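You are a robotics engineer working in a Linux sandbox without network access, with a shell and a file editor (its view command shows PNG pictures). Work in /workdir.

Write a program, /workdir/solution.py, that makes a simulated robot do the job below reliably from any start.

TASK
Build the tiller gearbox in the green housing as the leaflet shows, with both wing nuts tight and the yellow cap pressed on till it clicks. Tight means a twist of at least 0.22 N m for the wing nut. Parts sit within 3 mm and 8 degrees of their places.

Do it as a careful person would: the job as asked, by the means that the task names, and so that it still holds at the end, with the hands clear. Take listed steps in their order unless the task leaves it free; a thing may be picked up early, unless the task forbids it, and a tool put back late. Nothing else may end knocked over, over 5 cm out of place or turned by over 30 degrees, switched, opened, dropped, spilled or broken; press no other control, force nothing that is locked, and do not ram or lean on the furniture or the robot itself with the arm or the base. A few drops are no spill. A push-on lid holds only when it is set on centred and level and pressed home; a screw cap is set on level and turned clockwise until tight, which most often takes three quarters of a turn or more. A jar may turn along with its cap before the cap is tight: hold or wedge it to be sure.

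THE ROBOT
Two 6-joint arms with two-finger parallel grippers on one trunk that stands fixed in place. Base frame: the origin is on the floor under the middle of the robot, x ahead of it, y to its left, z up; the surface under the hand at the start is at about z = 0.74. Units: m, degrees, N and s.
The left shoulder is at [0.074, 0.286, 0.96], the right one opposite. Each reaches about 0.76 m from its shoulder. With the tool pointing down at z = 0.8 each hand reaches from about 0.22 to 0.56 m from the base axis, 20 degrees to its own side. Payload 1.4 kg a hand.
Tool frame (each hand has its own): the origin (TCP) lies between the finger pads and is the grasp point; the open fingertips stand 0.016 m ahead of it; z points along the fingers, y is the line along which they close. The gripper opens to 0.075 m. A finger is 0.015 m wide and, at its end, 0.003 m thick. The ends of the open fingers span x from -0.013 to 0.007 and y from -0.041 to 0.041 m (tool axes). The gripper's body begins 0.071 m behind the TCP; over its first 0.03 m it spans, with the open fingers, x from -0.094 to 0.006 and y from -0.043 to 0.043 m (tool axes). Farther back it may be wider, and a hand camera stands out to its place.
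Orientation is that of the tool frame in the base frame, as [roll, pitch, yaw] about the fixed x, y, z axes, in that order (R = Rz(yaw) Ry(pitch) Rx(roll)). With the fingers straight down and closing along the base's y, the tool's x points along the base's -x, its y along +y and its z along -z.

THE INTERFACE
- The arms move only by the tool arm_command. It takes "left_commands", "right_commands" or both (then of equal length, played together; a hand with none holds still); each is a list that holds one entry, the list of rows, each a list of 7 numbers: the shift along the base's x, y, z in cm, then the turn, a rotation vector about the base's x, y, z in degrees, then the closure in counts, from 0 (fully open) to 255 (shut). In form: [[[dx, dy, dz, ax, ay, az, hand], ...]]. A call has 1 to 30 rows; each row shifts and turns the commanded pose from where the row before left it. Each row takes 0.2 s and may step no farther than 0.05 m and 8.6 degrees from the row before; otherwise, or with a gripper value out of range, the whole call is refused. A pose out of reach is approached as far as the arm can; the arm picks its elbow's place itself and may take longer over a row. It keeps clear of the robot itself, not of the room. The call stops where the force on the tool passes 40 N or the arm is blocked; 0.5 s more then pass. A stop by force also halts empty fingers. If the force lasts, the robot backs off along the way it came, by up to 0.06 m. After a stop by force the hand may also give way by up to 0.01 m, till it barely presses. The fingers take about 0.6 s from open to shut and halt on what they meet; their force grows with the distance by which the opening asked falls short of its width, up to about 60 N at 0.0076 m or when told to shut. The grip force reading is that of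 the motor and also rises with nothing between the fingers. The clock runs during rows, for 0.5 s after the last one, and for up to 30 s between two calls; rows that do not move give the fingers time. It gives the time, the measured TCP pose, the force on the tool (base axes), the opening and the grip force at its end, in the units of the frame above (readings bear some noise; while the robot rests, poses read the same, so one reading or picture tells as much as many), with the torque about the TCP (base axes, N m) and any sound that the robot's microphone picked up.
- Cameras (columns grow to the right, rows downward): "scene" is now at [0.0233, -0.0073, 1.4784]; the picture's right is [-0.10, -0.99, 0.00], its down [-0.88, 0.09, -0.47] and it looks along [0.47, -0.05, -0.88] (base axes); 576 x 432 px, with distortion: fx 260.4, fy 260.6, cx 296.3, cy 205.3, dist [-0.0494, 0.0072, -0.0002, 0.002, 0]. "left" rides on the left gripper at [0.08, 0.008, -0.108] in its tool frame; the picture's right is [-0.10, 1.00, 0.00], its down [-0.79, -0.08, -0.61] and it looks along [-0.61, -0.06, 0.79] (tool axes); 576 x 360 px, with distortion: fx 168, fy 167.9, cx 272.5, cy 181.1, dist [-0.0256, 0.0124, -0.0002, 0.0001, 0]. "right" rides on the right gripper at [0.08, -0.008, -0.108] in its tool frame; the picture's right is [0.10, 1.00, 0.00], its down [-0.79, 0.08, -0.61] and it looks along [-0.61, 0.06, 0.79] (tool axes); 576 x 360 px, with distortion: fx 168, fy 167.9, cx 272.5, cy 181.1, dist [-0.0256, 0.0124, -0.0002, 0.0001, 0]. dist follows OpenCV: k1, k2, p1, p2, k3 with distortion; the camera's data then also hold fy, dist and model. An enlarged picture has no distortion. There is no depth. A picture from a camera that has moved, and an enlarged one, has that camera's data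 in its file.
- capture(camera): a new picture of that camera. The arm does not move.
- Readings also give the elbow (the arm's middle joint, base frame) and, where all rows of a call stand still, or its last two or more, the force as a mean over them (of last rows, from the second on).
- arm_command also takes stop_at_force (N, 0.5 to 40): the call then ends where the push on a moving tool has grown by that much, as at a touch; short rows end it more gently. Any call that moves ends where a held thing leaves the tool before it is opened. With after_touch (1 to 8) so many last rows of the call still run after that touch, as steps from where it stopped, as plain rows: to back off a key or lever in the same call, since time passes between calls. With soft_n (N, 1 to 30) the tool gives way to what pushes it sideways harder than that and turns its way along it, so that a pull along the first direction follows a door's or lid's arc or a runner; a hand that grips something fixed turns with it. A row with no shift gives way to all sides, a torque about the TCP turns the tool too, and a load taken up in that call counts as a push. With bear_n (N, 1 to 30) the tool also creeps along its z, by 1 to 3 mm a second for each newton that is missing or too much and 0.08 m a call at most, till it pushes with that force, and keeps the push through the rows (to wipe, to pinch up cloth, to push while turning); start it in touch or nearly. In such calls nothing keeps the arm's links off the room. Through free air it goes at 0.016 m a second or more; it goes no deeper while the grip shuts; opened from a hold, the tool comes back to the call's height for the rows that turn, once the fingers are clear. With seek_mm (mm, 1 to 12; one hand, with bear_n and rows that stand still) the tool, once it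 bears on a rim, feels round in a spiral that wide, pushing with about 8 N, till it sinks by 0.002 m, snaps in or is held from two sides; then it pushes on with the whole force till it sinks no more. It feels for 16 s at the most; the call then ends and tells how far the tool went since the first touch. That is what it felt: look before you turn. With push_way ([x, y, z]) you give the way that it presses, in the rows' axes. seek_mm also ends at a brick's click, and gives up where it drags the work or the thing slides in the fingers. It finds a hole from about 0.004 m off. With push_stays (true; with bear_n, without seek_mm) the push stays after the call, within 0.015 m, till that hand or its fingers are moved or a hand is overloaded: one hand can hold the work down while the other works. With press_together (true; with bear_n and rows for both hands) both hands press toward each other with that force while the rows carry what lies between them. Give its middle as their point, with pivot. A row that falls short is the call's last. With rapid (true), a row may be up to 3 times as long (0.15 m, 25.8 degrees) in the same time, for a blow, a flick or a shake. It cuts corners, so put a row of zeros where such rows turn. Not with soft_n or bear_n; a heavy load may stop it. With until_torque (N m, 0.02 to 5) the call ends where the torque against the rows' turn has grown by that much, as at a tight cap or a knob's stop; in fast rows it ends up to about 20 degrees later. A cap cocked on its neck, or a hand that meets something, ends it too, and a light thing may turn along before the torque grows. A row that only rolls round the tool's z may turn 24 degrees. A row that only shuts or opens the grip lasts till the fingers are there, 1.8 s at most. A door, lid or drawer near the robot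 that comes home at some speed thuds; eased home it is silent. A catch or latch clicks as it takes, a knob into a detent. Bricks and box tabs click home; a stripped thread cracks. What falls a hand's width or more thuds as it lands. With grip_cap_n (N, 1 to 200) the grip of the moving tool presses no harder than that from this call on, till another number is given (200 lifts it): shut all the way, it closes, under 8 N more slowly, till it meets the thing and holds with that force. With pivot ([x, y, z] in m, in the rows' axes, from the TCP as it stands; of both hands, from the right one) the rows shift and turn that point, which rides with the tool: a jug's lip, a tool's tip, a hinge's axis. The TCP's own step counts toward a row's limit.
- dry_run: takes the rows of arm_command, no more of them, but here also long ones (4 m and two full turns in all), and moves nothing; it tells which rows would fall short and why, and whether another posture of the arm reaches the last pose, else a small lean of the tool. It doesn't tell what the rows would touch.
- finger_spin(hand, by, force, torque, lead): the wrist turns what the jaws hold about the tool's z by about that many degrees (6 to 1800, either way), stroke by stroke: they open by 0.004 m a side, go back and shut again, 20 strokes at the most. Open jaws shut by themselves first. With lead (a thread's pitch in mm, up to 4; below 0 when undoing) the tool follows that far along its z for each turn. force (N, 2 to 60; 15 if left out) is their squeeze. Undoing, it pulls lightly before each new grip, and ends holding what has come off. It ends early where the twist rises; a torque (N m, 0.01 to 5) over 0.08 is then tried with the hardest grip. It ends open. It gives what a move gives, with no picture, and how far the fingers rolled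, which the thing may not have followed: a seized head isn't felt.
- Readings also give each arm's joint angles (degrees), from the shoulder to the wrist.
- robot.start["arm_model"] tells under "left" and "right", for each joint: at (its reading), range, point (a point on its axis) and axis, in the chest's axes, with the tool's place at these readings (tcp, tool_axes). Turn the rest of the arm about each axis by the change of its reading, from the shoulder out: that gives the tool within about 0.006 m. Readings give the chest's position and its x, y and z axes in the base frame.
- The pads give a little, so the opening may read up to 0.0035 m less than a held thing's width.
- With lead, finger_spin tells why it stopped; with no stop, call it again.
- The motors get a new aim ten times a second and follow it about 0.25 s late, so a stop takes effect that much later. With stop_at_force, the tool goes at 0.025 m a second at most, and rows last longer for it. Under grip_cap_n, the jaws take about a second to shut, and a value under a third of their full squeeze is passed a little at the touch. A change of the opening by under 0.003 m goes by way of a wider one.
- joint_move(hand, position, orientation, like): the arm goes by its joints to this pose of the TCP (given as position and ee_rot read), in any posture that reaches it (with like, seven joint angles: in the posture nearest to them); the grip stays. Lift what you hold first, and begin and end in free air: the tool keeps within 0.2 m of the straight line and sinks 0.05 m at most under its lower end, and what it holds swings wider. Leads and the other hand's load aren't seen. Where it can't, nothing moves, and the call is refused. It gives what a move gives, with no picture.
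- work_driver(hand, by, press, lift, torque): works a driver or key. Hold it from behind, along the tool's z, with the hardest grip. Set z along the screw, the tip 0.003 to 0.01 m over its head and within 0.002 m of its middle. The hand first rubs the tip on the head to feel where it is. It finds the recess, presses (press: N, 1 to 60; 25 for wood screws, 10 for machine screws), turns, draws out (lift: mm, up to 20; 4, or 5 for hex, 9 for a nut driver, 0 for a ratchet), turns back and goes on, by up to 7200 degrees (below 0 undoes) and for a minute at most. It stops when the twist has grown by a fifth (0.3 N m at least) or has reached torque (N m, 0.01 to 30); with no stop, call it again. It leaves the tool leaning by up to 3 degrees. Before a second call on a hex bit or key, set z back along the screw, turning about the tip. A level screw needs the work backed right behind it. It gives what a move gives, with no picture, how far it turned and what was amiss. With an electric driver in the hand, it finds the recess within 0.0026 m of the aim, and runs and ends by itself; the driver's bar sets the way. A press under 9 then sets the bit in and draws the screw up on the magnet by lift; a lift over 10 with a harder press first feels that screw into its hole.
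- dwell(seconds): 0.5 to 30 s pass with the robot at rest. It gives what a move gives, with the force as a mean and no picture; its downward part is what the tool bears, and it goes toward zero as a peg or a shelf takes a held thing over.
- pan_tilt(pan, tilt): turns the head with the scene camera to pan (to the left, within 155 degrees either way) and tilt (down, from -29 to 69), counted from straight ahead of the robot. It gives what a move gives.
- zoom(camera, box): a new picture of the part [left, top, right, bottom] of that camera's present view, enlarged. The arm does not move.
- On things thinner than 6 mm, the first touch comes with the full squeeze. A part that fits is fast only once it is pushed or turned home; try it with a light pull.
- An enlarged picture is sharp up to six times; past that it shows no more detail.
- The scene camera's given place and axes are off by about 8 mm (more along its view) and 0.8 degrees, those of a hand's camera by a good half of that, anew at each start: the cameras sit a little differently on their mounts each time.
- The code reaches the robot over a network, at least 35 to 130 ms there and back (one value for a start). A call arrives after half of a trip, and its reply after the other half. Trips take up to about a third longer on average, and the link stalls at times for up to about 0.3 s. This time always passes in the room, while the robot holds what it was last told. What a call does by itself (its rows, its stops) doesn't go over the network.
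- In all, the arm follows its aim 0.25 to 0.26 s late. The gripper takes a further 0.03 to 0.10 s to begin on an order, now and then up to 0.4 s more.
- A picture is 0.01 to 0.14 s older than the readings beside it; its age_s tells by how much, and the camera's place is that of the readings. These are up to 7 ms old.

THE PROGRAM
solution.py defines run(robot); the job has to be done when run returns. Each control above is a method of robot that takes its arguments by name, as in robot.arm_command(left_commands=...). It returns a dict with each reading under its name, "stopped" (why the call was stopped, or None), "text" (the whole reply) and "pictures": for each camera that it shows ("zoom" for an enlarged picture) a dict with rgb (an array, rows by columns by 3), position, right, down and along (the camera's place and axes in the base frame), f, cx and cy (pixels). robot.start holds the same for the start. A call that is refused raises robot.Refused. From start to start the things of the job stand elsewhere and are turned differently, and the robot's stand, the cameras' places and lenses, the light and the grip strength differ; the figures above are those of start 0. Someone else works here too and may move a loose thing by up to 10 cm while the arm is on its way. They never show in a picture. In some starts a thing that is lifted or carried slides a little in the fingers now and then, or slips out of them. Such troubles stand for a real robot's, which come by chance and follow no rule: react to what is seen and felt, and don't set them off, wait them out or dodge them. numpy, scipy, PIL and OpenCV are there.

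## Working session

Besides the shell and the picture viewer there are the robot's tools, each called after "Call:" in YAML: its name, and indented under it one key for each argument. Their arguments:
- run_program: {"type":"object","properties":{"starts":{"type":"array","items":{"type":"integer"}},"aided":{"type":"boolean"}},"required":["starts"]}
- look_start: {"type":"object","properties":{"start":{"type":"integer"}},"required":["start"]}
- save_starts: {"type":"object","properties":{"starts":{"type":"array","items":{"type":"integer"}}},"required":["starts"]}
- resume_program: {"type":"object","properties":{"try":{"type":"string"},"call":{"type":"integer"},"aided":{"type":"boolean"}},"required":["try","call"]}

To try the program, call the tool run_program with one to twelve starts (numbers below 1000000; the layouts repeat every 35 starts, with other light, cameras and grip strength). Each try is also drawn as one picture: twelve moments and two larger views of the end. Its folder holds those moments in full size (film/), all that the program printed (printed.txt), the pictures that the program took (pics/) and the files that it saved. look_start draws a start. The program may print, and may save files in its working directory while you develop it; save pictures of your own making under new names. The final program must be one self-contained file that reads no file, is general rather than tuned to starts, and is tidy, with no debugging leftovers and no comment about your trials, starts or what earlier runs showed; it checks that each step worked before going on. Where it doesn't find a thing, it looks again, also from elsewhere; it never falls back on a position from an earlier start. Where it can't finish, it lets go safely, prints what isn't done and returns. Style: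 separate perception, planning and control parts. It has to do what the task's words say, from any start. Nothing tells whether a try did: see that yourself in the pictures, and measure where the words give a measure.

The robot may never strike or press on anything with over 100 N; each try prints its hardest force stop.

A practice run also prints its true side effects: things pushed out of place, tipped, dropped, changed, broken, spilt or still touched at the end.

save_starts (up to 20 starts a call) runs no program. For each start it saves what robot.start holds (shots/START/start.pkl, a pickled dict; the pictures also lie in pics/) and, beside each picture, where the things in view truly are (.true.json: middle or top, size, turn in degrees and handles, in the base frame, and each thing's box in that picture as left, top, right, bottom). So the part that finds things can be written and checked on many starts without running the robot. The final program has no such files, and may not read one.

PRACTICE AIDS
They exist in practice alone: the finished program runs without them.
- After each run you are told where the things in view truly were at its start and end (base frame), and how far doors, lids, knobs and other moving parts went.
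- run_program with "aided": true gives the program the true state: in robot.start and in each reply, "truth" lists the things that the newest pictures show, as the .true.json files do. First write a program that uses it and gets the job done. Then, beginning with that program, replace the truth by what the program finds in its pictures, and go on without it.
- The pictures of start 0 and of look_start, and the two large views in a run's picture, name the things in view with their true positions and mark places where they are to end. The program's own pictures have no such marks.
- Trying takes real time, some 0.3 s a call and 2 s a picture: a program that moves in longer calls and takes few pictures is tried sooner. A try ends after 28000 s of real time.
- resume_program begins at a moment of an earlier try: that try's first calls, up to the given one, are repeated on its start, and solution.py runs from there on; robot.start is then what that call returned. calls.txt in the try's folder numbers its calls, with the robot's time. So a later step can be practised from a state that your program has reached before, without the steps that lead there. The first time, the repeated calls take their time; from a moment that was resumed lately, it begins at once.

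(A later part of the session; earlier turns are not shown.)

```bash
cd /workdir; cat dev/opt.json; echo; wc -l src/*; cat dev/stub_dev.py; cat dev/harness.py
```

```text
{"troubles": 6, "minutes": 9, "skip": [0,1,2,3,4,5,6,7,8,9,11,12], "code": "DROPS={'left wing nut':[-100,-90,-105]}; NO_SCREW=True; exec(open('/workdir/dev/drop.py').read())"}

   146 src/a_geometry.py
   211 src/b_solids.py
   147 src/c_parts.py
    61 src/c_robot.py
    75 src/c_seats.py
   317 src/d_vision.py
   376 src/e_scene.py
    91 src/f_kinematics.py
   300 src/g_planner.py
   243 src/h_arm.py
   497 src/i_handling.py
   128 src/j_job.py
  2592 total
import sys,time,json
sys.path.insert(0,'/workdir/dev')
import harness as h
g=h.g
OPT=json.load(open('/workdir/dev/opt.json'))
class Abort(Exception): pass
def run(robot):
    robot=h.begin(robot); t0=time.time(); n=[0]
    g['SEATS'][:]=[s for k,s in enumerate(g['SEATS']) if k not in OPT.get('skip',[])]
    def LOG(*a):
        h.LOG(*a)
        if a and a[0]=='TROUBLE':
            n[0]+=1
            if n[0]>=OPT.get('troubles',3): raise Abort('too many troubles')
        if time.time()-t0>OPT.get('minutes',35)*60: raise Abort('too long')
    g['LOG']=LOG
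    exec(OPT.get('code',''),g)
    h.guarded(lambda: g['run'](robot))
"""Development harness: module from src, logging, overlays, checkpoints."""
import sys,types,pickle,os,time,io,traceback,numpy as np,cv2
sys.path.insert(0,'/workdir/dev')
import vis
from devlog import Logged
gen=types.ModuleType('gen'); sys.modules['gen']=gen; g=gen.__dict__
vis.use(g)
np.set_printoptions(precision=3,suppress=True,linewidth=200)
R=[None]; T0=time.time(); out=[None]
def LOG(*a):
    if out[0] is None: print(*a); return
    print(f'{R[0].n:4d} {time.time()-T0:4.0f}s',*a,file=out[0],flush=True)
g['LOG']=LOG
pending={}
_refine=g['refine']
def refine(views,shape,T,*a,**k):
    f=_refine(views,shape,T,*a,**k)
    v=views[0]
    if out[0] is not None and v.size[0]>=570 and len(views)==1:
        key=(id(v),id(shape))
        if key not in pending or pending[key][2].score<=f.score: pending[key]=(v,shape,f,v.pose.copy(),list(v.blockers),k.get('but'))
    return f
g['refine']=refine
def flush():
    byview={}
    for v,shape,f,P,B,but in pending.values(): byview.setdefault(id(v),[]).append((v,shape,f,P,B))
    for items in byview.values():
        v=items[0][0]
        if not hasattr(v,'tag') or v.tag[1]=='scene': continue
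        keep=v.pose,v.blockers; v.pose,v.blockers=items[0][3],items[0][4]
        items=sorted(items,key=lambda i:-i[2].score)[:2]
        im=vis.overlay(v,[(s,f.T) for _,s,f,_,_ in items]); v.pose,v.blockers=keep
        cv2.putText(im,f'{v.tag[0]} '+' '.join(f'{f.score:.2f}' for _,_,f,_,_ in items),(3,14),0,0.5,(255,255,0),1,cv2.LINE_AA)
        vis.save(f'dbg/{v.tag[0]:04d}.jpg',im)
    pending.clear()
_look=g['Arm'].look
def look(self,*a,**k):
    flush(); v=_look(self,*a,**k); v.tag=(R[0].n,self.side); return v
g['Arm'].look=look
_hlook=g['Head'].look
def hlook(self,*a,**k):
    flush(); v=_hlook(self,*a,**k); v.tag=(R[0].n,'head'); return v
g['Head'].look=hlook
_fp=g['View'].for_parts
def fp(self,*a,**k):
    v=_fp(self,*a,**k)
    if hasattr(self,'tag') and self.tag[1]!='head': v.tag=self.tag
    return v
g['View'].for_parts=fp
_follow=g['follow_part']
def follow(view,kind,*a,**k):
    f=_follow(view,kind,*a,**k)
    if out[0] is not None: pending[id(view),id(kind.shape)]=(view,kind.shape,f,view.pose.copy(),list(view.blockers),None)
    return f
g['follow_part']=follow
def named():
    d={}
    for n,o in g.items():
        if isinstance(o,(g['Shape'],g['Kind'])): d[n]=o
        if isinstance(o,g['Kind']): d[n+'.shape']=o.shape
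    for k,s in enumerate(g['SEATS']): d[f'seat{k}']=s
    for kind,hs in g['HOLDS'].items():
        for k,h in enumerate(hs): d[f'hold{kind.name}{k}']=h
    return d
def checkpoint(state,label=''):
    ids={id(o):n for n,o in named().items()}; ids[id(R[0])]='robot'
    class P(pickle.Pickler):
        def persistent_id(s,o): return ids.get(id(o))
    with open(f'ck_{R[0].n}.pkl','wb') as f: P(f).dump(state)
    LOG('CHECKPOINT',R[0].n,label)
def restore(fn):
    d=named(); d['robot']=R[0]
    class U(pickle.Unpickler):
        def persistent_load(s,i): return d[i]
    with open(fn,'rb') as f: return U(f).load()
def begin(robot,first=0):
    open('src.txt','w').write(vis.source()); R[0]=Logged(robot); R[0].n=first; out[0]=open('out.txt','w'); os.makedirs('dbg',exist_ok=True); return R[0]
def guarded(fn):
    try: fn()
    except Exception:
        LOG(traceback.format_exc()); print(traceback.format_exc()[-600:])
    flush()
```

```bash
cd /workdir; cat src/j_job.py
```

```text
# ======================================================================================
# The job
# ======================================================================================

# A fit that breaks down on an odd picture is met like any other step that goes wrong.
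SETBACKS = (Trouble, ValueError, IndexError, cv2.error)


class Job:
    """Fills the seats in the leaflet's order, and starts afresh from a look round when a step goes wrong."""

    def __init__(self, robot):
        arms = [Arm(robot, side) for side in ("left", "right")]
        for arm in arms:
            arm.swing_home()
            arm.calibrate()
        head = Head(robot)
        self.survey = Survey(head)
        self.bench = self.survey.bench
        self.planner = Planner(self.bench, arms)
        self.hands = {arm: Hand(arm, head, self.bench, self.planner) for arm in arms}

    def hand_of(self, arm):
        """A hand that is ready for work, with the other one out of its way."""
        for other in self.hands.values():
            if other.arm is not arm:
                other.park()
        if not self.hands[arm].aligned:
            self.hands[arm].align()
        return self.hands[arm]

    def take_stock(self, thorough):
        """Find all loose parts, from close by where the scene camera does not show them."""
        bench = self.bench
        for hand in self.hands.values():
            hand.park()
        doubtful, spots = self.survey.look_round()
        LOG("stock", *["%s %.2f %s t%.0f;" % (p.kind.name, p.score, p.middle, p.tilt) for p in bench.loose])
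        for point in bench.hiding_places([part.middle for part in doubtful if bench.missing(part.kind)], spots, thorough):
            if not any(bench.missing(kind) for kind in SMALL_KINDS):
                break
            lookout = self.planner.lookout(point)
            if lookout:
                doubtful = self.hand_of(lookout[0]).scan(lookout[1], point, doubtful)
                LOG("scanned", point, [kind.name for kind in SMALL_KINDS if bench.missing(kind)])
        for part in sorted(doubtful, key=lambda part: -part.weight):
            bench.add(part, 0.65)

    def step(self, seat):
        """Move one part toward filling a seat. A strained plan is dropped if it was made before its arm's errors were known."""
        plan = self.planner.next_move(seat)
        unaligned = [hand.arm for hand in self.hands.values() if not hand.aligned]
        if not plan and unaligned:
            self.hand_of(unaligned[0])
            return
        if not plan:
            for part in self.bench.loose_of(seat.kind):
                self.bench.forget(part)
            raise Trouble("no hand can take the " + seat.kind.name + " to its place")
        LOG("PLAN", seat.name, plan.arm.side, "cost %.1f" % plan.cost, plan.part.kind.name, plan.part.middle, "lean %.0f" % angle_between((plan.part.T @ plan.grip)[:3, 2], -UP), "" if plan.seat else plan.goal[:3, 3])
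        hand = self.hand_of(plan.arm)
        if plan.arm in unaligned and plan.cost > 2:
            return
        try:
            if not plan.hold:
                hand.drag(plan)
            elif plan.seat and seat.kind is NUT:
                NutTurner(hand, plan).screw_on()
            elif hand.pick(plan):
                hand.insert(plan) if plan.seat else hand.put_down(plan.goal)
        except Lost:
            self.bench.forget(plan.part)
            raise

    def free_hands(self):
        """Get both hands clear and empty."""
        for hand in self.hands.values():
            for attempt in range(4):
                try:
                    hand.withdraw(as_it_came=attempt % 2)
                    if hand.part:
                        hand.put_down(self.planner.resting_place(hand.arm, hand.part, hand.held, hand.source))
                    hand.park()
                    break
                except SETBACKS as trouble:
                    print(f"While getting clear: {trouble}.")

    def search(self, kind, stale, thorough):
        """Make sure that a loose part of a kind is known, in the end by a thorough look round; tells whether it is."""
        for all_over in (True,) if thorough else (False, True):
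            if stale or not self.bench.loose_of(kind):
                self.take_stock(all_over)
            stale = False
        return bool(self.bench.loose_of(kind))

    def fill(self, seat):
        """Work at a seat till its part is in place, or till too much has gone wrong; tells whether it is filled."""
        troubles, stale = 0, False
        for _ in range(20):
            self.planner.whim = 2.0 * min(troubles, 3)
            try:
                if not self.search(seat.kind, stale, thorough=troubles > 1):
                    print(f"No {seat.kind.name} is to be seen anywhere on the bench.")
                    break
                stale = False
                self.step(seat)
            except SETBACKS as trouble:
                print(f"At the {seat.name}: {trouble}.")
                LOG("TROUBLE", seat.name, trouble)
                troubles, stale = troubles + 1, True
                self.free_hands()
            if self.bench.filled(seat) or troubles > 7:
                break
        return self.bench.filled(seat)


def run(robot):
    left = list(SEATS)
    try:
        job = Job(robot)
        while left and job.fill(left[0]):
            left.pop(0)
        job.free_hands()
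    except SETBACKS as trouble:
        print("Giving up:", trouble)
    print("Not done: " + ", ".join(seat.name for seat in left) if left else "The gearbox is built.")
```

```bash
cd /workdir; cat src/i_handling.py
```

```text
# ======================================================================================
# Control: handling one part
# ======================================================================================

# Where to try a part that is held up: mm aside, the direction from the camera's line of sight, degrees of turn.
TAPS = [(0, 0, 0), (0, 0, 0), (1.5, 0, 0.6), (1.5, 180, -0.6), (3, 0, 0), (3, 180, 0), (1.5, 90, -0.6), (1.5, 270, 0.6),
        (0, 0, 1.2), (0, 0, -1.2), (4.5, 0, 0), (4.5, 180, 0)]


class Hand:
    """An arm at work on the bench, steered by its camera."""

    def __init__(self, arm, head, bench, planner):
        self.arm, self.head, self.bench, self.planner = arm, head, bench, planner
        self.part = self.held = self.hold = self.source = None
        self.aligned, self.depth_doubt, self.way_back = False, 0.0, []

    # ---------------------------------------------------------------- looking

    def fix(self, around=None):
        """Look at the housing and take from it where the tool truly is."""
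        arm, housing = self.arm, self.bench.housing
        wide = not self.aligned or self.part and self.part.kind in LARGE_KINDS
        view = arm.look(housing.middle if around is None else around, 0.2 if wide else 0.125)
        view.blockers += [(part.shape, part.T) for part in self.bench.loose if part is not self.part]
        view.blockers += [(self.part.shape, arm.T @ self.held)] if self.part else []
        shape, sigma = self.bench.assembly(), freedom(20, 8)
        fit = refine([view], shape, housing.T, sigma, (8, 5, 3, 2)) if self.aligned else Fit(housing.T)
        if fit.score < 0.55:
            guesses = [raised(turned_about(housing.T, housing.middle, turn(UP, a)), z)
                       for a in (-5, -2.5, 0, 2.5, 5) for z in (-0.02, 0, 0.02)]
            rough = locate(view, shape, guesses, 0.06, sigma, keep=5)
            fit = max(fit, refine([view], shape, rough.T, sigma, (10, 6, 4, 3, 2)), key=lambda f: f.score)
        LOG("fix", "%.2f" % fit.score, fit.count, (difference(fit.T, housing.T) * [1e3, 1e3, 1e3, 57, 57, 57]).round(1), (np.sqrt(np.diag(fit.doubt)) * [1e3, 1e3, 1e3, 57, 57, 57]).round(2))
        if fit.score < 0.4:
            raise Trouble("the hand's camera does not find the housing")
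        arm.reconcile(housing.T, fit.T, shape.middle, fit.doubt)
        self.aligned = True
        view.pose, view.blockers = arm.T @ arm.mount, [(Gripper(arm.opening), arm.T)]
        return view

    def sight(self, part, within):
        """Look for a loose part near its known pose, and bring that pose and the arm's into agreement; tells if it is plain to see."""
        kind, lean = part.kind, 1.5 if min(part.tilt, 180 - part.tilt) < 6 else 8
        view = self.bench.furnish(self.arm.look(part.middle, max(part.shape.reach + within, 0.03) * 1.5), [part])
        fit = follow_part(view.for_parts(), kind, part.T, within, freedom(8, (lean, lean, 10)))
        seen = kind.alike(fit.T, part.T)
        LOG("find", kind.name, "%.2f" % fit.score, fit.count, (difference(seen, part.T) * [1e3, 1e3, 1e3, 57, 57, 57]).round(1))
        if fit.score < 0.58 * kind.sure:
            raise Lost("the " + kind.name + " is not where it was seen")
        doubt = freedom((3, 3, 1.5), (2 * lean, 2 * lean, 30))
        if np.linalg.norm(seen[:2, 3] - part.T[:2, 3]) > 0.014 or angle_between(seen[:3, 2], part.T[:3, 2]) > 9:
            doubt *= [10, 10, 3, 10, 10, 10]
        part.T = self.arm.reconcile(part.T, seen, part.shape.middle, np.diag(doubt ** 2), depth_blur(view, kind, seen))
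        return fit.score > 1.2 * kind.sure

    def witness(self):
        """Let the scene camera tell where a large held part is, since that hides the housing from the hand."""
        arm, housing, shape, T = self.arm, self.bench.housing, self.part.shape, self.arm.T @ self.held
        view = self.head.look(housing.middle + 0.03 * UP, 0.14)
        view.blockers = [(Gripper(arm.opening), arm.T), (shape, T)]
        base = refine([view], self.bench.assembly(), housing.T, freedom(0.5, 0.02), (3, 2))
        view.pose = housing.T @ inv(base.T) @ view.pose
        fit = refine([view], shape, T, freedom(3, 1.5), (10, 6, 4, 3, 2), but=T)
        LOG("witness %.2f %.2f" % (base.score, fit.score), fit.count, (difference(base.T, housing.T)[:3] / MM).round(1), (difference(fit.T, T) * [1e3, 1e3, 1e3, 57, 57, 57]).round(1), (np.sqrt(np.diag(fit.doubt)) * [1e3, 1e3, 1e3, 57, 57, 57]).round(2))
        if fit.score > 0.3:
            arm.reconcile(fit.T, T, shape.middle, fit.doubt + np.diag(freedom(0.2, 0.1) ** 2))

    def inspect(self):
        """Measure how the part sits in the fingers, unless it is hidden; it may have slid, swung or turned between the pads."""
        arm, part, sigma = self.arm, self.part, freedom((3, 1, 3), (2, 6, 6))
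        if arm.opening < self.hold.width - 5 * MM:
            raise Trouble("the " + part.kind.name + " has slipped out of the fingers")
        view = arm.look(apply(arm.T @ self.held, part.shape.middle), part.shape.reach * 1.5 + 0.006)
        view.pose, view.blockers = arm.mount, [(Gripper(self.hold.width), np.eye(4))]
        whole = len(view.edges_of(part.shape, self.held)[0])
        view.blockers += [(thing.shape, inv(arm.T) @ thing.T) for thing in self.bench.things if thing is not part]
        if len(view.edges_of(part.shape, self.held)[0]) < 0.6 * whole:
            LOG("held part hidden", whole, len(view.edges_of(part.shape, self.held)[0]))
            return
        fit = follow_part(view, part.kind, self.held, 0.006, sigma)
        if fit.score < 0.47:
            step = min(np.degrees(5 * MM / part.shape.reach), 10)
            guesses = [turned_about(self.held, self.hold.pad, turn([0, 1, 0], k * step)) for k in range(-5, 6)]
            guesses += [self.held @ spun(spin) for spin in range(-45, 46, 10) if part.kind is NUT]
            wider = find_part(view, part.kind, guesses, 0.012, sigma, normal=None)
            fit = wider if wider.score > fit.score + 0.03 else fit
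        fit.T = part.kind.alike(fit.T, self.held)
        LOG("held", part.kind.name, "%.2f" % fit.score, fit.count, (difference(fit.T, self.held) * [1e3, 1e3, 1e3, 57, 57, 57]).round(1))
        if fit.score > 0.32:
            blur = depth_blur(view, part.kind, fit.T)
            moved = apply(fit.T, part.shape.middle) - apply(self.held, part.shape.middle)
            farther = unit(blur) * (moved @ unit(blur))
            self.depth_doubt += 2 * np.sum((moved - farther) ** 2)
            doubted = blur @ blur / (blur @ blur + self.depth_doubt)
            self.held, self.depth_doubt = shifted(fit.T, -doubted * farther), self.depth_doubt * doubted
            LOG("   farther %.1f doubted %.2f" % (moved @ unit(blur) / MM, doubted))

    # ---------------------------------------------------------------- moving

    def travel(self, goal, opening=None):
        """Go to a pose by a clear way, with the fingers at an opening if they are empty."""
        arm = self.arm
        path = self.planner.route(arm, goal, max(opening or 0, arm.opening), self.part, self.part and self.held)
        arm.closure = arm.closure if opening is None else closure_for(opening)
        arm.sag = arm.sag.clip(-0.01, 0.01)
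        arm.move(path + [goal])
        self.way_back = path[:-4:-1]

    def align(self):
        """Learn the arm's errors from looks at the housing in several postures."""
        middle, base = self.bench.housing.middle, self.arm.kinematics.base
        for yaw, pitch in ((45, 0), (0, 25), (-45, 10)):
            R = tool_rotation(heading(middle - base) + yaw * np.sign(base[1]), pitch)
            goal = pose(middle + 0.17 * UP + R[:, 0] * [0.03, 0.03, 0] - R[:, 2] * [0.13, 0.13, 0], R)
            self.travel(self.arm.true_pose(self.planner.lifted(self.arm, goal, 0)))
            self.fix()

    def park(self):
        if np.linalg.norm(self.arm.miss(self.arm.home, np.zeros(3))) > 0.04:
            self.travel(self.arm.home)

    def pick(self, transfer):
        """Take a part and lift it clear of what it stood on; returns False if it lies too unlike the plan for that."""
        arm, part, hold, grip = self.arm, transfer.part, transfer.hold, transfer.grip
        opening = self.planner.opening(part, part.T @ grip, hold)
        self.travel(backed(part.T @ grip, BACK_OFF), opening)
        planned = part.T
        plain = self.sight(part, 0.02)
        shift, angle = gap(part.T, planned)
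        if shift > 0.014 or angle > 9:
            return False
        if np.linalg.norm(arm.miss(backed(part.T @ grip, BACK_OFF), hold.pad)) > 7 * MM:
            arm.move([backed(part.T @ grip, BACK_OFF - 0.008)], 0.3)
            self.sight(part, 0.005)
        with contextlib.suppress(Short):
            arm.settle([backed(part.T @ grip, d) for d in (0.022, 0)], hold.pad, 1.3 * MM)
        if hold.scrapes:
            arm.lower(part.T @ grip, hold.pad, -5 * MM, 2.5 * MM)
        held = inv(arm.T) @ part.T
        if np.linalg.norm(arm.miss(part.T @ grip, hold.pad)) < 5 * MM:
            arm.follow([0])
            if arm.opening > hold.width + 2 * MM:
                arm.follow([opening, *(arm.aim_for(raised(part.T @ grip, 3.5 * MM), shake) for shake in arm.FADING), 0])
        LOG("gripped %.1f of %.1f" % (arm.opening / MM, hold.width / MM))
        if not -4 * MM < arm.opening - hold.width < 2 * MM:
            self.back_off(opening)
            raise (Trouble if plain else Lost)("the fingers missed the " + part.kind.name)
        self.part, self.hold, self.source, self.depth_doubt = part, hold, part.T, (2.5 * MM) ** 2
        self.held = shifted(held, [0, -apply(held, hold.at)[1], 0])
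        up = raised(arm.T, LIFT)
        for _ in range(2):
            with contextlib.suppress(Short):
                arm.move([up], 0.2)
                arm.learn(up, 0.6)
            if arm.miss(up, hold.pad)[2] < 6 * MM:
                break
        if arm.miss(up, hold.pad)[2] > 0.7 * LIFT:
            self.part = None
            self.back_off(opening)
            raise Lost("the " + part.kind.name + " is stuck")
        self.inspect()
        return True

    def drag(self, transfer):
        """Draw a part over the table under the shut fingertips. It may turn on the way, so it is to be found anew."""
        arm, part, grip, tip = self.arm, transfer.part, transfer.grip, TIP_Z * MM * UP
        self.travel(raised(part.T @ grip, 0.02), 0)
        self.sight(part, 0.02)
        arm.settle([raised(part.T @ grip, 6 * MM)], tip, 1.5 * MM)
        left = arm.lower(part.T @ grip, tip, -9 * MM)
        arm.move([raised(T @ grip, left - 6 * MM) for T in (part.T, transfer.goal)], 0.1)
        arm.move([raised(transfer.goal @ grip, 0.025)], 0.25)
        self.bench.parts.remove(part)

    def back_off(self, opening):
        """Stop pressing, open the fingers and draw them back."""
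        arm, here = self.arm, self.arm.T
        arm.sag = np.zeros(6)
        eased = arm.rows_through([here], 0.3)
        arm.follow(eased + [opening] + arm.rows_through([backed(here, BACK_OFF)] * 2, 0.25, eased[-1]))

    def release(self):
        self.part.T, self.part = self.arm.T @ self.held, None
        self.back_off(self.hold.width + 7 * MM)

    def roll_upright(self, T):
        """Roll a nut that leans on its rim at the pose T over onto its face; held lightly, it turns about its wings' tips."""
        arm, pressed = self.arm, raised(T, -8 * MM) @ inv(self.held)
        try:
            arm.send([0] + arm.rows_through([pressed, shifted(pressed, -0.019 * unit(T[:3, 2] * [1, 1, 0]))], 0.08), grip_cap_n=8)
            LOG("rolled", (arm.miss(T @ inv(self.held), self.hold.pad) / MM).round(1), arm.opening, arm.force)
        finally:
            arm.send([self.hold.width + 7 * MM], grip_cap_n=200)

    def put_down(self, goal):
        """Lower the held part till it is borne, and let go of it."""
        arm, part = self.arm, self.part
        self.travel(raised(goal, LIFT) @ inv(self.held))
        arm.settle([raised(goal, 8 * MM) @ inv(self.held)], self.held[:3, 3], 2 * MM)
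        left = arm.lower(goal @ inv(self.held), self.held[:3, 3], -8 * MM)
        if is_rolled(part.kind, goal):
            self.roll_upright(raised(goal, left))
        self.release()
        part.T = goal if goal is self.source else come_to_rest(part.kind, goal if is_rolled(part.kind, goal) else part.T)

    def withdraw(self, as_it_came):
        """Get clear of whatever the hand was at, with the part if that is still in the fingers."""
        arm = self.arm
        if self.part:
            arm.send([0])
            if arm.opening < self.hold.width - 5 * MM:
                self.bench.parts.remove(self.part)
                self.part = None
        if as_it_came:
            arm.move(self.way_back if self.way_back and gap(arm.T, self.way_back[0])[0] < 0.06 else [raised(arm.T, 0.02)], 0.4)
        elif self.part:
            arm.sag, out = np.zeros(6), way_out(arm.T, arm.opening)
            arm.move([out, arm.true_pose(self.planner.lifted(arm, out, min(arm.T[2, 3] + 0.05, TABLE_Z + 0.16)))], 0.25)
        elif hand_room(arm.T, arm.opening, self.bench.things) < 0.011:
            self.back_off(min(arm.opening + 7 * MM, 0.06))

    def scan(self, goal, point, doubtful):
        """Look at a place from close by, for doubtful finds and for new ones; returns those that stay in doubt."""
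        self.travel(goal, 0.075)
        view = self.arm.look(point, 0.16)
        self.bench.confirm(view, doubtful)
        return doubtful + self.bench.detect([view])

    def meshed(self, seat, goal):
        """The goal with the held gear turned so that its teeth fall between those of the gear before it."""
        if seat.kind not in MESHES:
            return goal
        kind, there, here = MESHES[seat.kind]
        before, line = next(part for part in self.bench.parts if part.kind is kind), self.bench.housing.T
        wanted = 180 + 180 / here + spin_between(before.T, line) * there / here
        return goal @ spun(wrap(wanted + spin_between(goal, line), 360 / here))

    def bring(self, transfer):
        """Bring the held part over its seat; returns the goal, turned as the part and the hand need it."""
        seat, goal = transfer.seat, transfer.goal
        if not seat.spins:
            goal = self.meshed(seat, goal @ spun(spin_between(goal, goal @ transfer.grip @ self.held)))
        self.travel(raised(goal, seat.travel + 0.011) @ inv(self.held))
        self.measure()
        return self.meshed(seat, goal)

    def measure(self):
        """Find anew where the held part is against the housing."""
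        self.inspect()
        self.fix()
        if self.part.kind in LARGE_KINDS:
            self.witness()

    def aside(self, reach, angle):
        """A level shift by some mm, at an angle to the camera's line of sight to the held part."""
        sight = self.arm.T[:3, :3] @ (self.held[:3, 3] - self.arm.mount[:3, 3])
        return turn(UP, heading(sight) + angle) @ [reach * MM, 0, 0]

    def sound(self, seat, left):
        """Where the housing's face bears a small part, correct that part's distance from the camera by the height of it."""
        arm, lower = self.arm, left - seat.travel
        sight = unit(self.held[:3, 3] - arm.mount[:3, 3])
        slope = -(arm.T[:3, :3] @ sight)[2]
        if seat.kind not in (BUSH, DOWEL) or not -3 * MM < lower < 7 * MM:
            return False
        gain = self.depth_doubt * slope / (self.depth_doubt * slope ** 2 + (0.7 * MM) ** 2)
        self.held, self.depth_doubt = shifted(self.held, gain * lower * sight), self.depth_doubt * (1 - gain * slope)
        LOG("sounded %.1f -> %.1f" % (lower / MM, gain * lower / MM))
        return abs(gain * lower) > 1.2 * MM

    def grope(self, goal, level):
        """Slide the held part in growing rings over the rim that bears it at a level; tells whether it has sunk in."""
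        arm, point, tool = self.arm, self.held[:3, 3], goal @ inv(self.held)
        centre = arm.miss(tool, point) * [1, 1, 0] + (level - 6 * MM) * UP
        for radius in (3, 4.5, 6, 7.5):
            ring = [self.aside(radius, angle) for angle in range(0, 420, 24)] + [np.zeros(3)] * 2
            shakes = 0.7 * (-1) ** np.arange(len(ring))
            arm.follow([arm.aim_for(shifted(tool, centre + offset), shake) for offset, shake in zip(ring, shakes)] + [arm.aim_for(shifted(tool, centre))])
            miss = arm.miss(tool, point)
            LOG("grope", radius, (miss / MM).round(1), arm.force)
            if np.linalg.norm(miss[:2]) > 8 * MM:
                break
            if -miss[2] < level - 2.5 * MM:
                self.held = inv(arm.T) @ shifted(arm.T @ self.held, miss * [1, 1, 0])
                return True
            centre += miss * [0.5, 0.5, 0]
        return False

    def feel_in(self, seat, goal):
        """Lower the held part till it may be let go. Where it is held up, feel for the hole, or lift it and try anew."""
        arm, level, taps = self.arm, seat.travel, 0
        ends = np.array([(-STUD_X, 0, 0), (STUD_X, 0, 0)] if seat.spins else [(0, 0, 0)]) * MM
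        on_teeth = 0.014 if seat.kind in MESHES else 0
        for _ in range(12):
            reach, angle, spin = TAPS[taps]
            if level < on_teeth:
                reach, spin = 0, wrap(taps * 0.382, 1) * seat.kind.period
            target = shifted(goal, self.aside(reach, angle)) @ spun(spin)
            if level > seat.travel - 3 * MM:
                arm.settle([raised(target, max(level, seat.travel) + 3.5 * MM) @ inv(self.held)], apply(self.held, ends), 0.9 * MM)
            else:
                arm.place([raised(target, level + (6 if seat.spins else 3.5) * MM) @ inv(self.held)])
            if level > on_teeth:
                self.measure()
            left = arm.lower(target @ inv(self.held), self.held[:3, 3], 0.8 * MM)
            if left > seat.drop + 2 * MM and self.sound(seat, left):
                continue
            while left > max(seat.drop, on_teeth) and self.grope(target, left):
                left = arm.lower(target @ inv(self.held), self.held[:3, 3], 0.8 * MM)
            if left < seat.drop + 2 * MM and np.linalg.norm(arm.miss(goal @ inv(self.held), self.held[:3, 3])[:2]) < 8 * MM:
                return
            level, taps = left if left > seat.drop else seat.travel, 1 if left < level - 4 * MM else taps + 1
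            LOG("held up at %.1f" % (left / MM))
        raise Trouble("the " + seat.name + " does not go in")

    def check(self, part, seat, goal):
        """See whether a part that was let go sits on its seat; if that is not plain, look from elsewhere and take the best look."""
        def sits(fit, least, slack):
            off = difference(fit.T, goal) / slack
            return fit.score > least and np.linalg.norm(off[:2]) < 2.5 * MM and off[2] < 2.2 * MM and np.linalg.norm(off[3:5]) < 0.1

        middle, looks = apply(goal, part.shape.middle), []
        while len(looks) < 3 and not any(sits(fit, 0.37, 1) for fit, _ in looks):
            if looks:
                self.travel(self.planner.vantage(self.arm, middle))
            view = self.fix(middle)
            view = self.bench.furnish(self.arm.look(middle, 0.07) if part.shape.reach < 0.03 else view, [part])
            view = view if part.shape.colour == "steel" else view.for_parts()
            fits = [fit_part([view], part.kind, raised(goal, z * MM), freedom((0.7, 0.7, 4), (2, 2, 6)), spans=(6, 4, 3, 2)) for z in (0, 4, 8)]
            looks.append((max(fits, key=lambda fit: fit.score), view))
            LOG("check %.2f" % looks[-1][0].score, looks[-1][0].count, (difference(looks[-1][0].T, goal) * [1e3, 1e3, 1e3, 57, 57, 57]).round(1))
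        fit, view = max(looks, key=lambda look: look[0].score + sits(look[0], 0.37, 1))
        part.T = fit.T if fit.score > 0.3 else part.T
        if not sits(fit, 0.3, 1.35):
            raise Trouble("the " + seat.name + " is not on its seat")
        part.T, part.seat = small_wheel(view, fit.T) if part.kind is DOUBLE else fit.T, seat

    def press_home(self):
        """Press the held part down ever harder until it clicks."""
        arm, aim = self.arm, self.arm.aim
        for depth in np.arange(8, 57, 8) * MM:
            clicked = "snap" in arm.heard
            arm.follow([raised(aim, -depth)])
            LOG("press", depth / MM, arm.force)
            if clicked:
                return
        raise Trouble("the " + self.part.kind.name + " does not click")

    def insert(self, transfer):
        """Set the held part on its seat, press it home if it needs that, and let go of it."""
        part, seat, goal = self.part, transfer.seat, self.bring(transfer)
        self.arm.heard = ""
        self.feel_in(seat, goal)
        if seat.kind is CAP:
            self.press_home()
        self.release()
        self.check(part, seat, goal)


class NutTurner:
    """Turns a wing nut down its stud, stroke by stroke. Angles run clockwise from where the hand sets the nut on."""

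    REST, LEAD, TORQUE = 7.5 * MM, 1.25 * MM, 0.4

    def __init__(self, hand, transfer):
        self.hand, self.arm, self.transfer = hand, hand.arm, transfer
        self.nut, self.goal, self.long_end = transfer.part, transfer.goal, 187 if transfer.stroke == LONG_STROKE else 97
        self.angle = self.turned = self.height = 0.0

    @property
    def place(self):
        """The nut's pose on the stud if it had sunk as far as it has, but not turned."""
        return raised(self.goal, max(self.REST - self.LEAD * self.turned / 360, 0))

    @property
    def hub_angle(self):
        """The hand's angle at which the fingers stand along the wings; a quarter turn from it they face their tips."""
        return (heading(inv(self.hand.held)[:3, 1]) - 90 + self.turned) % 180

    def tool(self, angle, rise=0.0):
        return raised(self.place, rise) @ spun(-angle) @ inv(self.hand.held)

    def swing(self, end, rise, first=(), most=20, **options):
        """After some first steps, swing the hand about the stud by `most` degrees a row; tells whether a twist stopped it."""
        arm = self.arm
        q = arm.solve(np.array([self.tool(angle) for angle in np.linspace(self.angle, end, 13)]))
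        travel = np.degrees(np.abs(np.diff(np.nan_to_num(q), axis=0)).sum(0)) / [5, 5, 5, 7, 7, 20]
        angles = np.linspace(self.angle, end, 2 + int(max(*travel, abs(end - self.angle) / most)))
        stopped = arm.send([*first, *(arm.aim_for(self.tool(a, rise)) for a in angles[1:])], rapid=True, **options)["stopped"]
        self.angle = angles.mean() + spin_between(arm.T @ self.hand.held, self.goal @ spun(-angles.mean()))
        LOG("swing to %.0f: %.0f" % (end, self.angle), "turned %.0f" % self.turned, "w %.1f" % (arm.opening / MM), (arm.miss(self.tool(self.angle), self.hand.held[:3, 3]) / MM).round(1), arm.force, arm.torque)
        if stopped and "torque" not in stopped:
            raise Trouble("the arm was stopped: " + stopped)
        return bool(stopped)

    def twist(self, end, opening, most=20, press=2.5 * MM):
        """Grip the nut and turn it; tells whether the torque stopped the hand, which goes by the first row that turns."""
        start = self.angle
        tight = self.swing(end, -press, [opening], most, until_torque=self.TORQUE)
        self.turned += self.angle - start
        return tight

    def look(self):
        """Correct the count of turns by how the wings stand; returns by how much the nut lagged, None if it is not seen."""
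        expected, sigma = self.place @ spun(-self.turned), freedom((3, 3, 1.5), (2, 2, 10))
        view = self.hand.bench.furnish(self.arm.look(apply(expected, NUT.shape.middle), 0.035), [self.nut])
        fit = follow_part(view, NUT, expected, 0.005, sigma)
        if fit.score < 0.47:
            guesses = [expected @ spun(spin) for spin in np.arange(0, 180, 9)]
            fit = max(fit, find_part(view, NUT, guesses, 0.006, sigma, keep=5, normal=None), key=lambda f: f.score)
        lag = wrap(spin_between(expected, fit.T) - 60, 180) + 60
        LOG("   nut %.2f" % fit.score, ((fit.T[:3, 3] - self.goal[:3, 3]) / MM).round(1), "lag %.0f" % lag)
        if fit.score < 0.27:
            return None
        self.turned, self.height = self.turned - lag, fit.T[2, 3] - self.goal[2, 3]
        self.nut.T = self.place @ spun(-self.turned)
        return lag

    def regrip(self):
        """Let go, and swing the open fingers back to the hub or the wings' tips; returns by how much the nut had lagged."""
        lagged, askew = 0.0, 0
        for _ in range(6):
            self.swing(self.hub_angle % 90 + askew, MM, [self.arm.aim_for(self.tool(self.angle, MM)), NUT_OPENING])
            if np.linalg.norm(self.arm.miss(self.tool(self.angle, MM), self.hand.held[:3, 3])) > 3 * MM:
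                self.arm.settle([self.tool(self.angle, MM)], self.hand.held[:3, 3], 2 * MM)
            lag = self.look()
            lagged += lag or 0
            if lag is not None and abs(lag) < 9 and not askew:
                return lagged
            askew = 0 if lag is not None else askew + 10
        raise Lost("the wing nut is not on its stud")

    def start_thread(self):
        """Set the held nut on the stud and give it a first stroke; a light pull tells whether it has caught."""
        arm, hand, seat = self.arm, self.hand, self.transfer.seat
        self.goal = hand.bring(self.transfer)
        for reach, angle, _ in TAPS:
            target = shifted(self.goal, hand.aside(reach, angle))
            arm.settle([raised(target, seat.travel + 3.5 * MM) @ inv(hand.held)], hand.held[:3, 3], 0.9 * MM)
            hand.measure()
            arm.lower(target @ inv(hand.held), hand.held[:3, 3], 2 * MM)
            self.angle = self.turned = 0.0
            cocked = self.twist(self.long_end, 0, 12, 5 * MM)
            low = arm.T[2, 3]
            arm.place([self.tool(self.angle, 0.012)])
            LOG("pull: rose %.1f" % ((arm.T[2, 3] - low) / MM), arm.force)
            if arm.T[2, 3] - low < 6 * MM and not cocked:
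                self.nut.T, hand.part = self.place @ spun(-self.turned), None
                hand.held = inv(self.transfer.grip) @ spun(spin_between(inv(self.transfer.grip), hand.held))
                return
            self.swing(0, 0.012)
        raise Trouble("the " + seat.name + " does not catch on its thread")

    def come_back(self):
        """Bring the open hand to a nut that is on its stud already."""
        hand, sunk = self.hand, self.REST - np.clip(self.nut.T[2, 3] - self.goal[2, 3], 0, self.REST)
        hand.held, self.turned = inv(self.transfer.grip), 180 * round(2 * sunk / self.LEAD) + spin_between(self.nut.T, self.goal)
        hand.travel(self.tool(0, BACK_OFF), NUT_OPENING)
        hand.fix()
        self.arm.settle([self.tool(0, rise) for rise in (0.025, MM)], hand.held[:3, 3], 1.5 * MM)

    def run_down(self):
        """Turn the nut on till it is snug, and then till it withstands a slow stroke with the full squeeze."""
        self.regrip()
        snug = False
        for _ in range(50):
            if not snug:
                by_hub = abs(wrap(self.angle - self.hub_angle, 180)) < 45
                snug = self.twist(self.long_end, 0) if by_hub else self.twist(97, 0.033)
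                snug |= self.regrip() > 25
                continue
            stopped = self.twist(min(self.angle + 70, self.transfer.stroke), 0, 4)
            gripped = self.arm.opening > 0.012
            snug = gripped and stopped or self.regrip() > 20
            if gripped and snug:
                return
        raise Trouble("the wing nut does not go tight")

    def screw_on(self):
        """Fetch the nut, unless it is on its stud already, turn it tight, and see that it is down on the cover."""
        hand, off = self.hand, difference(self.nut.T, self.goal)
        if np.linalg.norm(off[:2]) < 7 * MM and self.nut.tilt < 12:
            self.come_back()
        elif hand.pick(self.transfer):
            self.start_thread()
        else:
            return
        self.run_down()
        hand.back_off(NUT_OPENING)
        height = self.height
        self.look()
        if min(height, self.height) > 3.5 * MM:
            raise Trouble("the wing nut binds before it is down")
        self.nut.seat = self.transfer.seat
```

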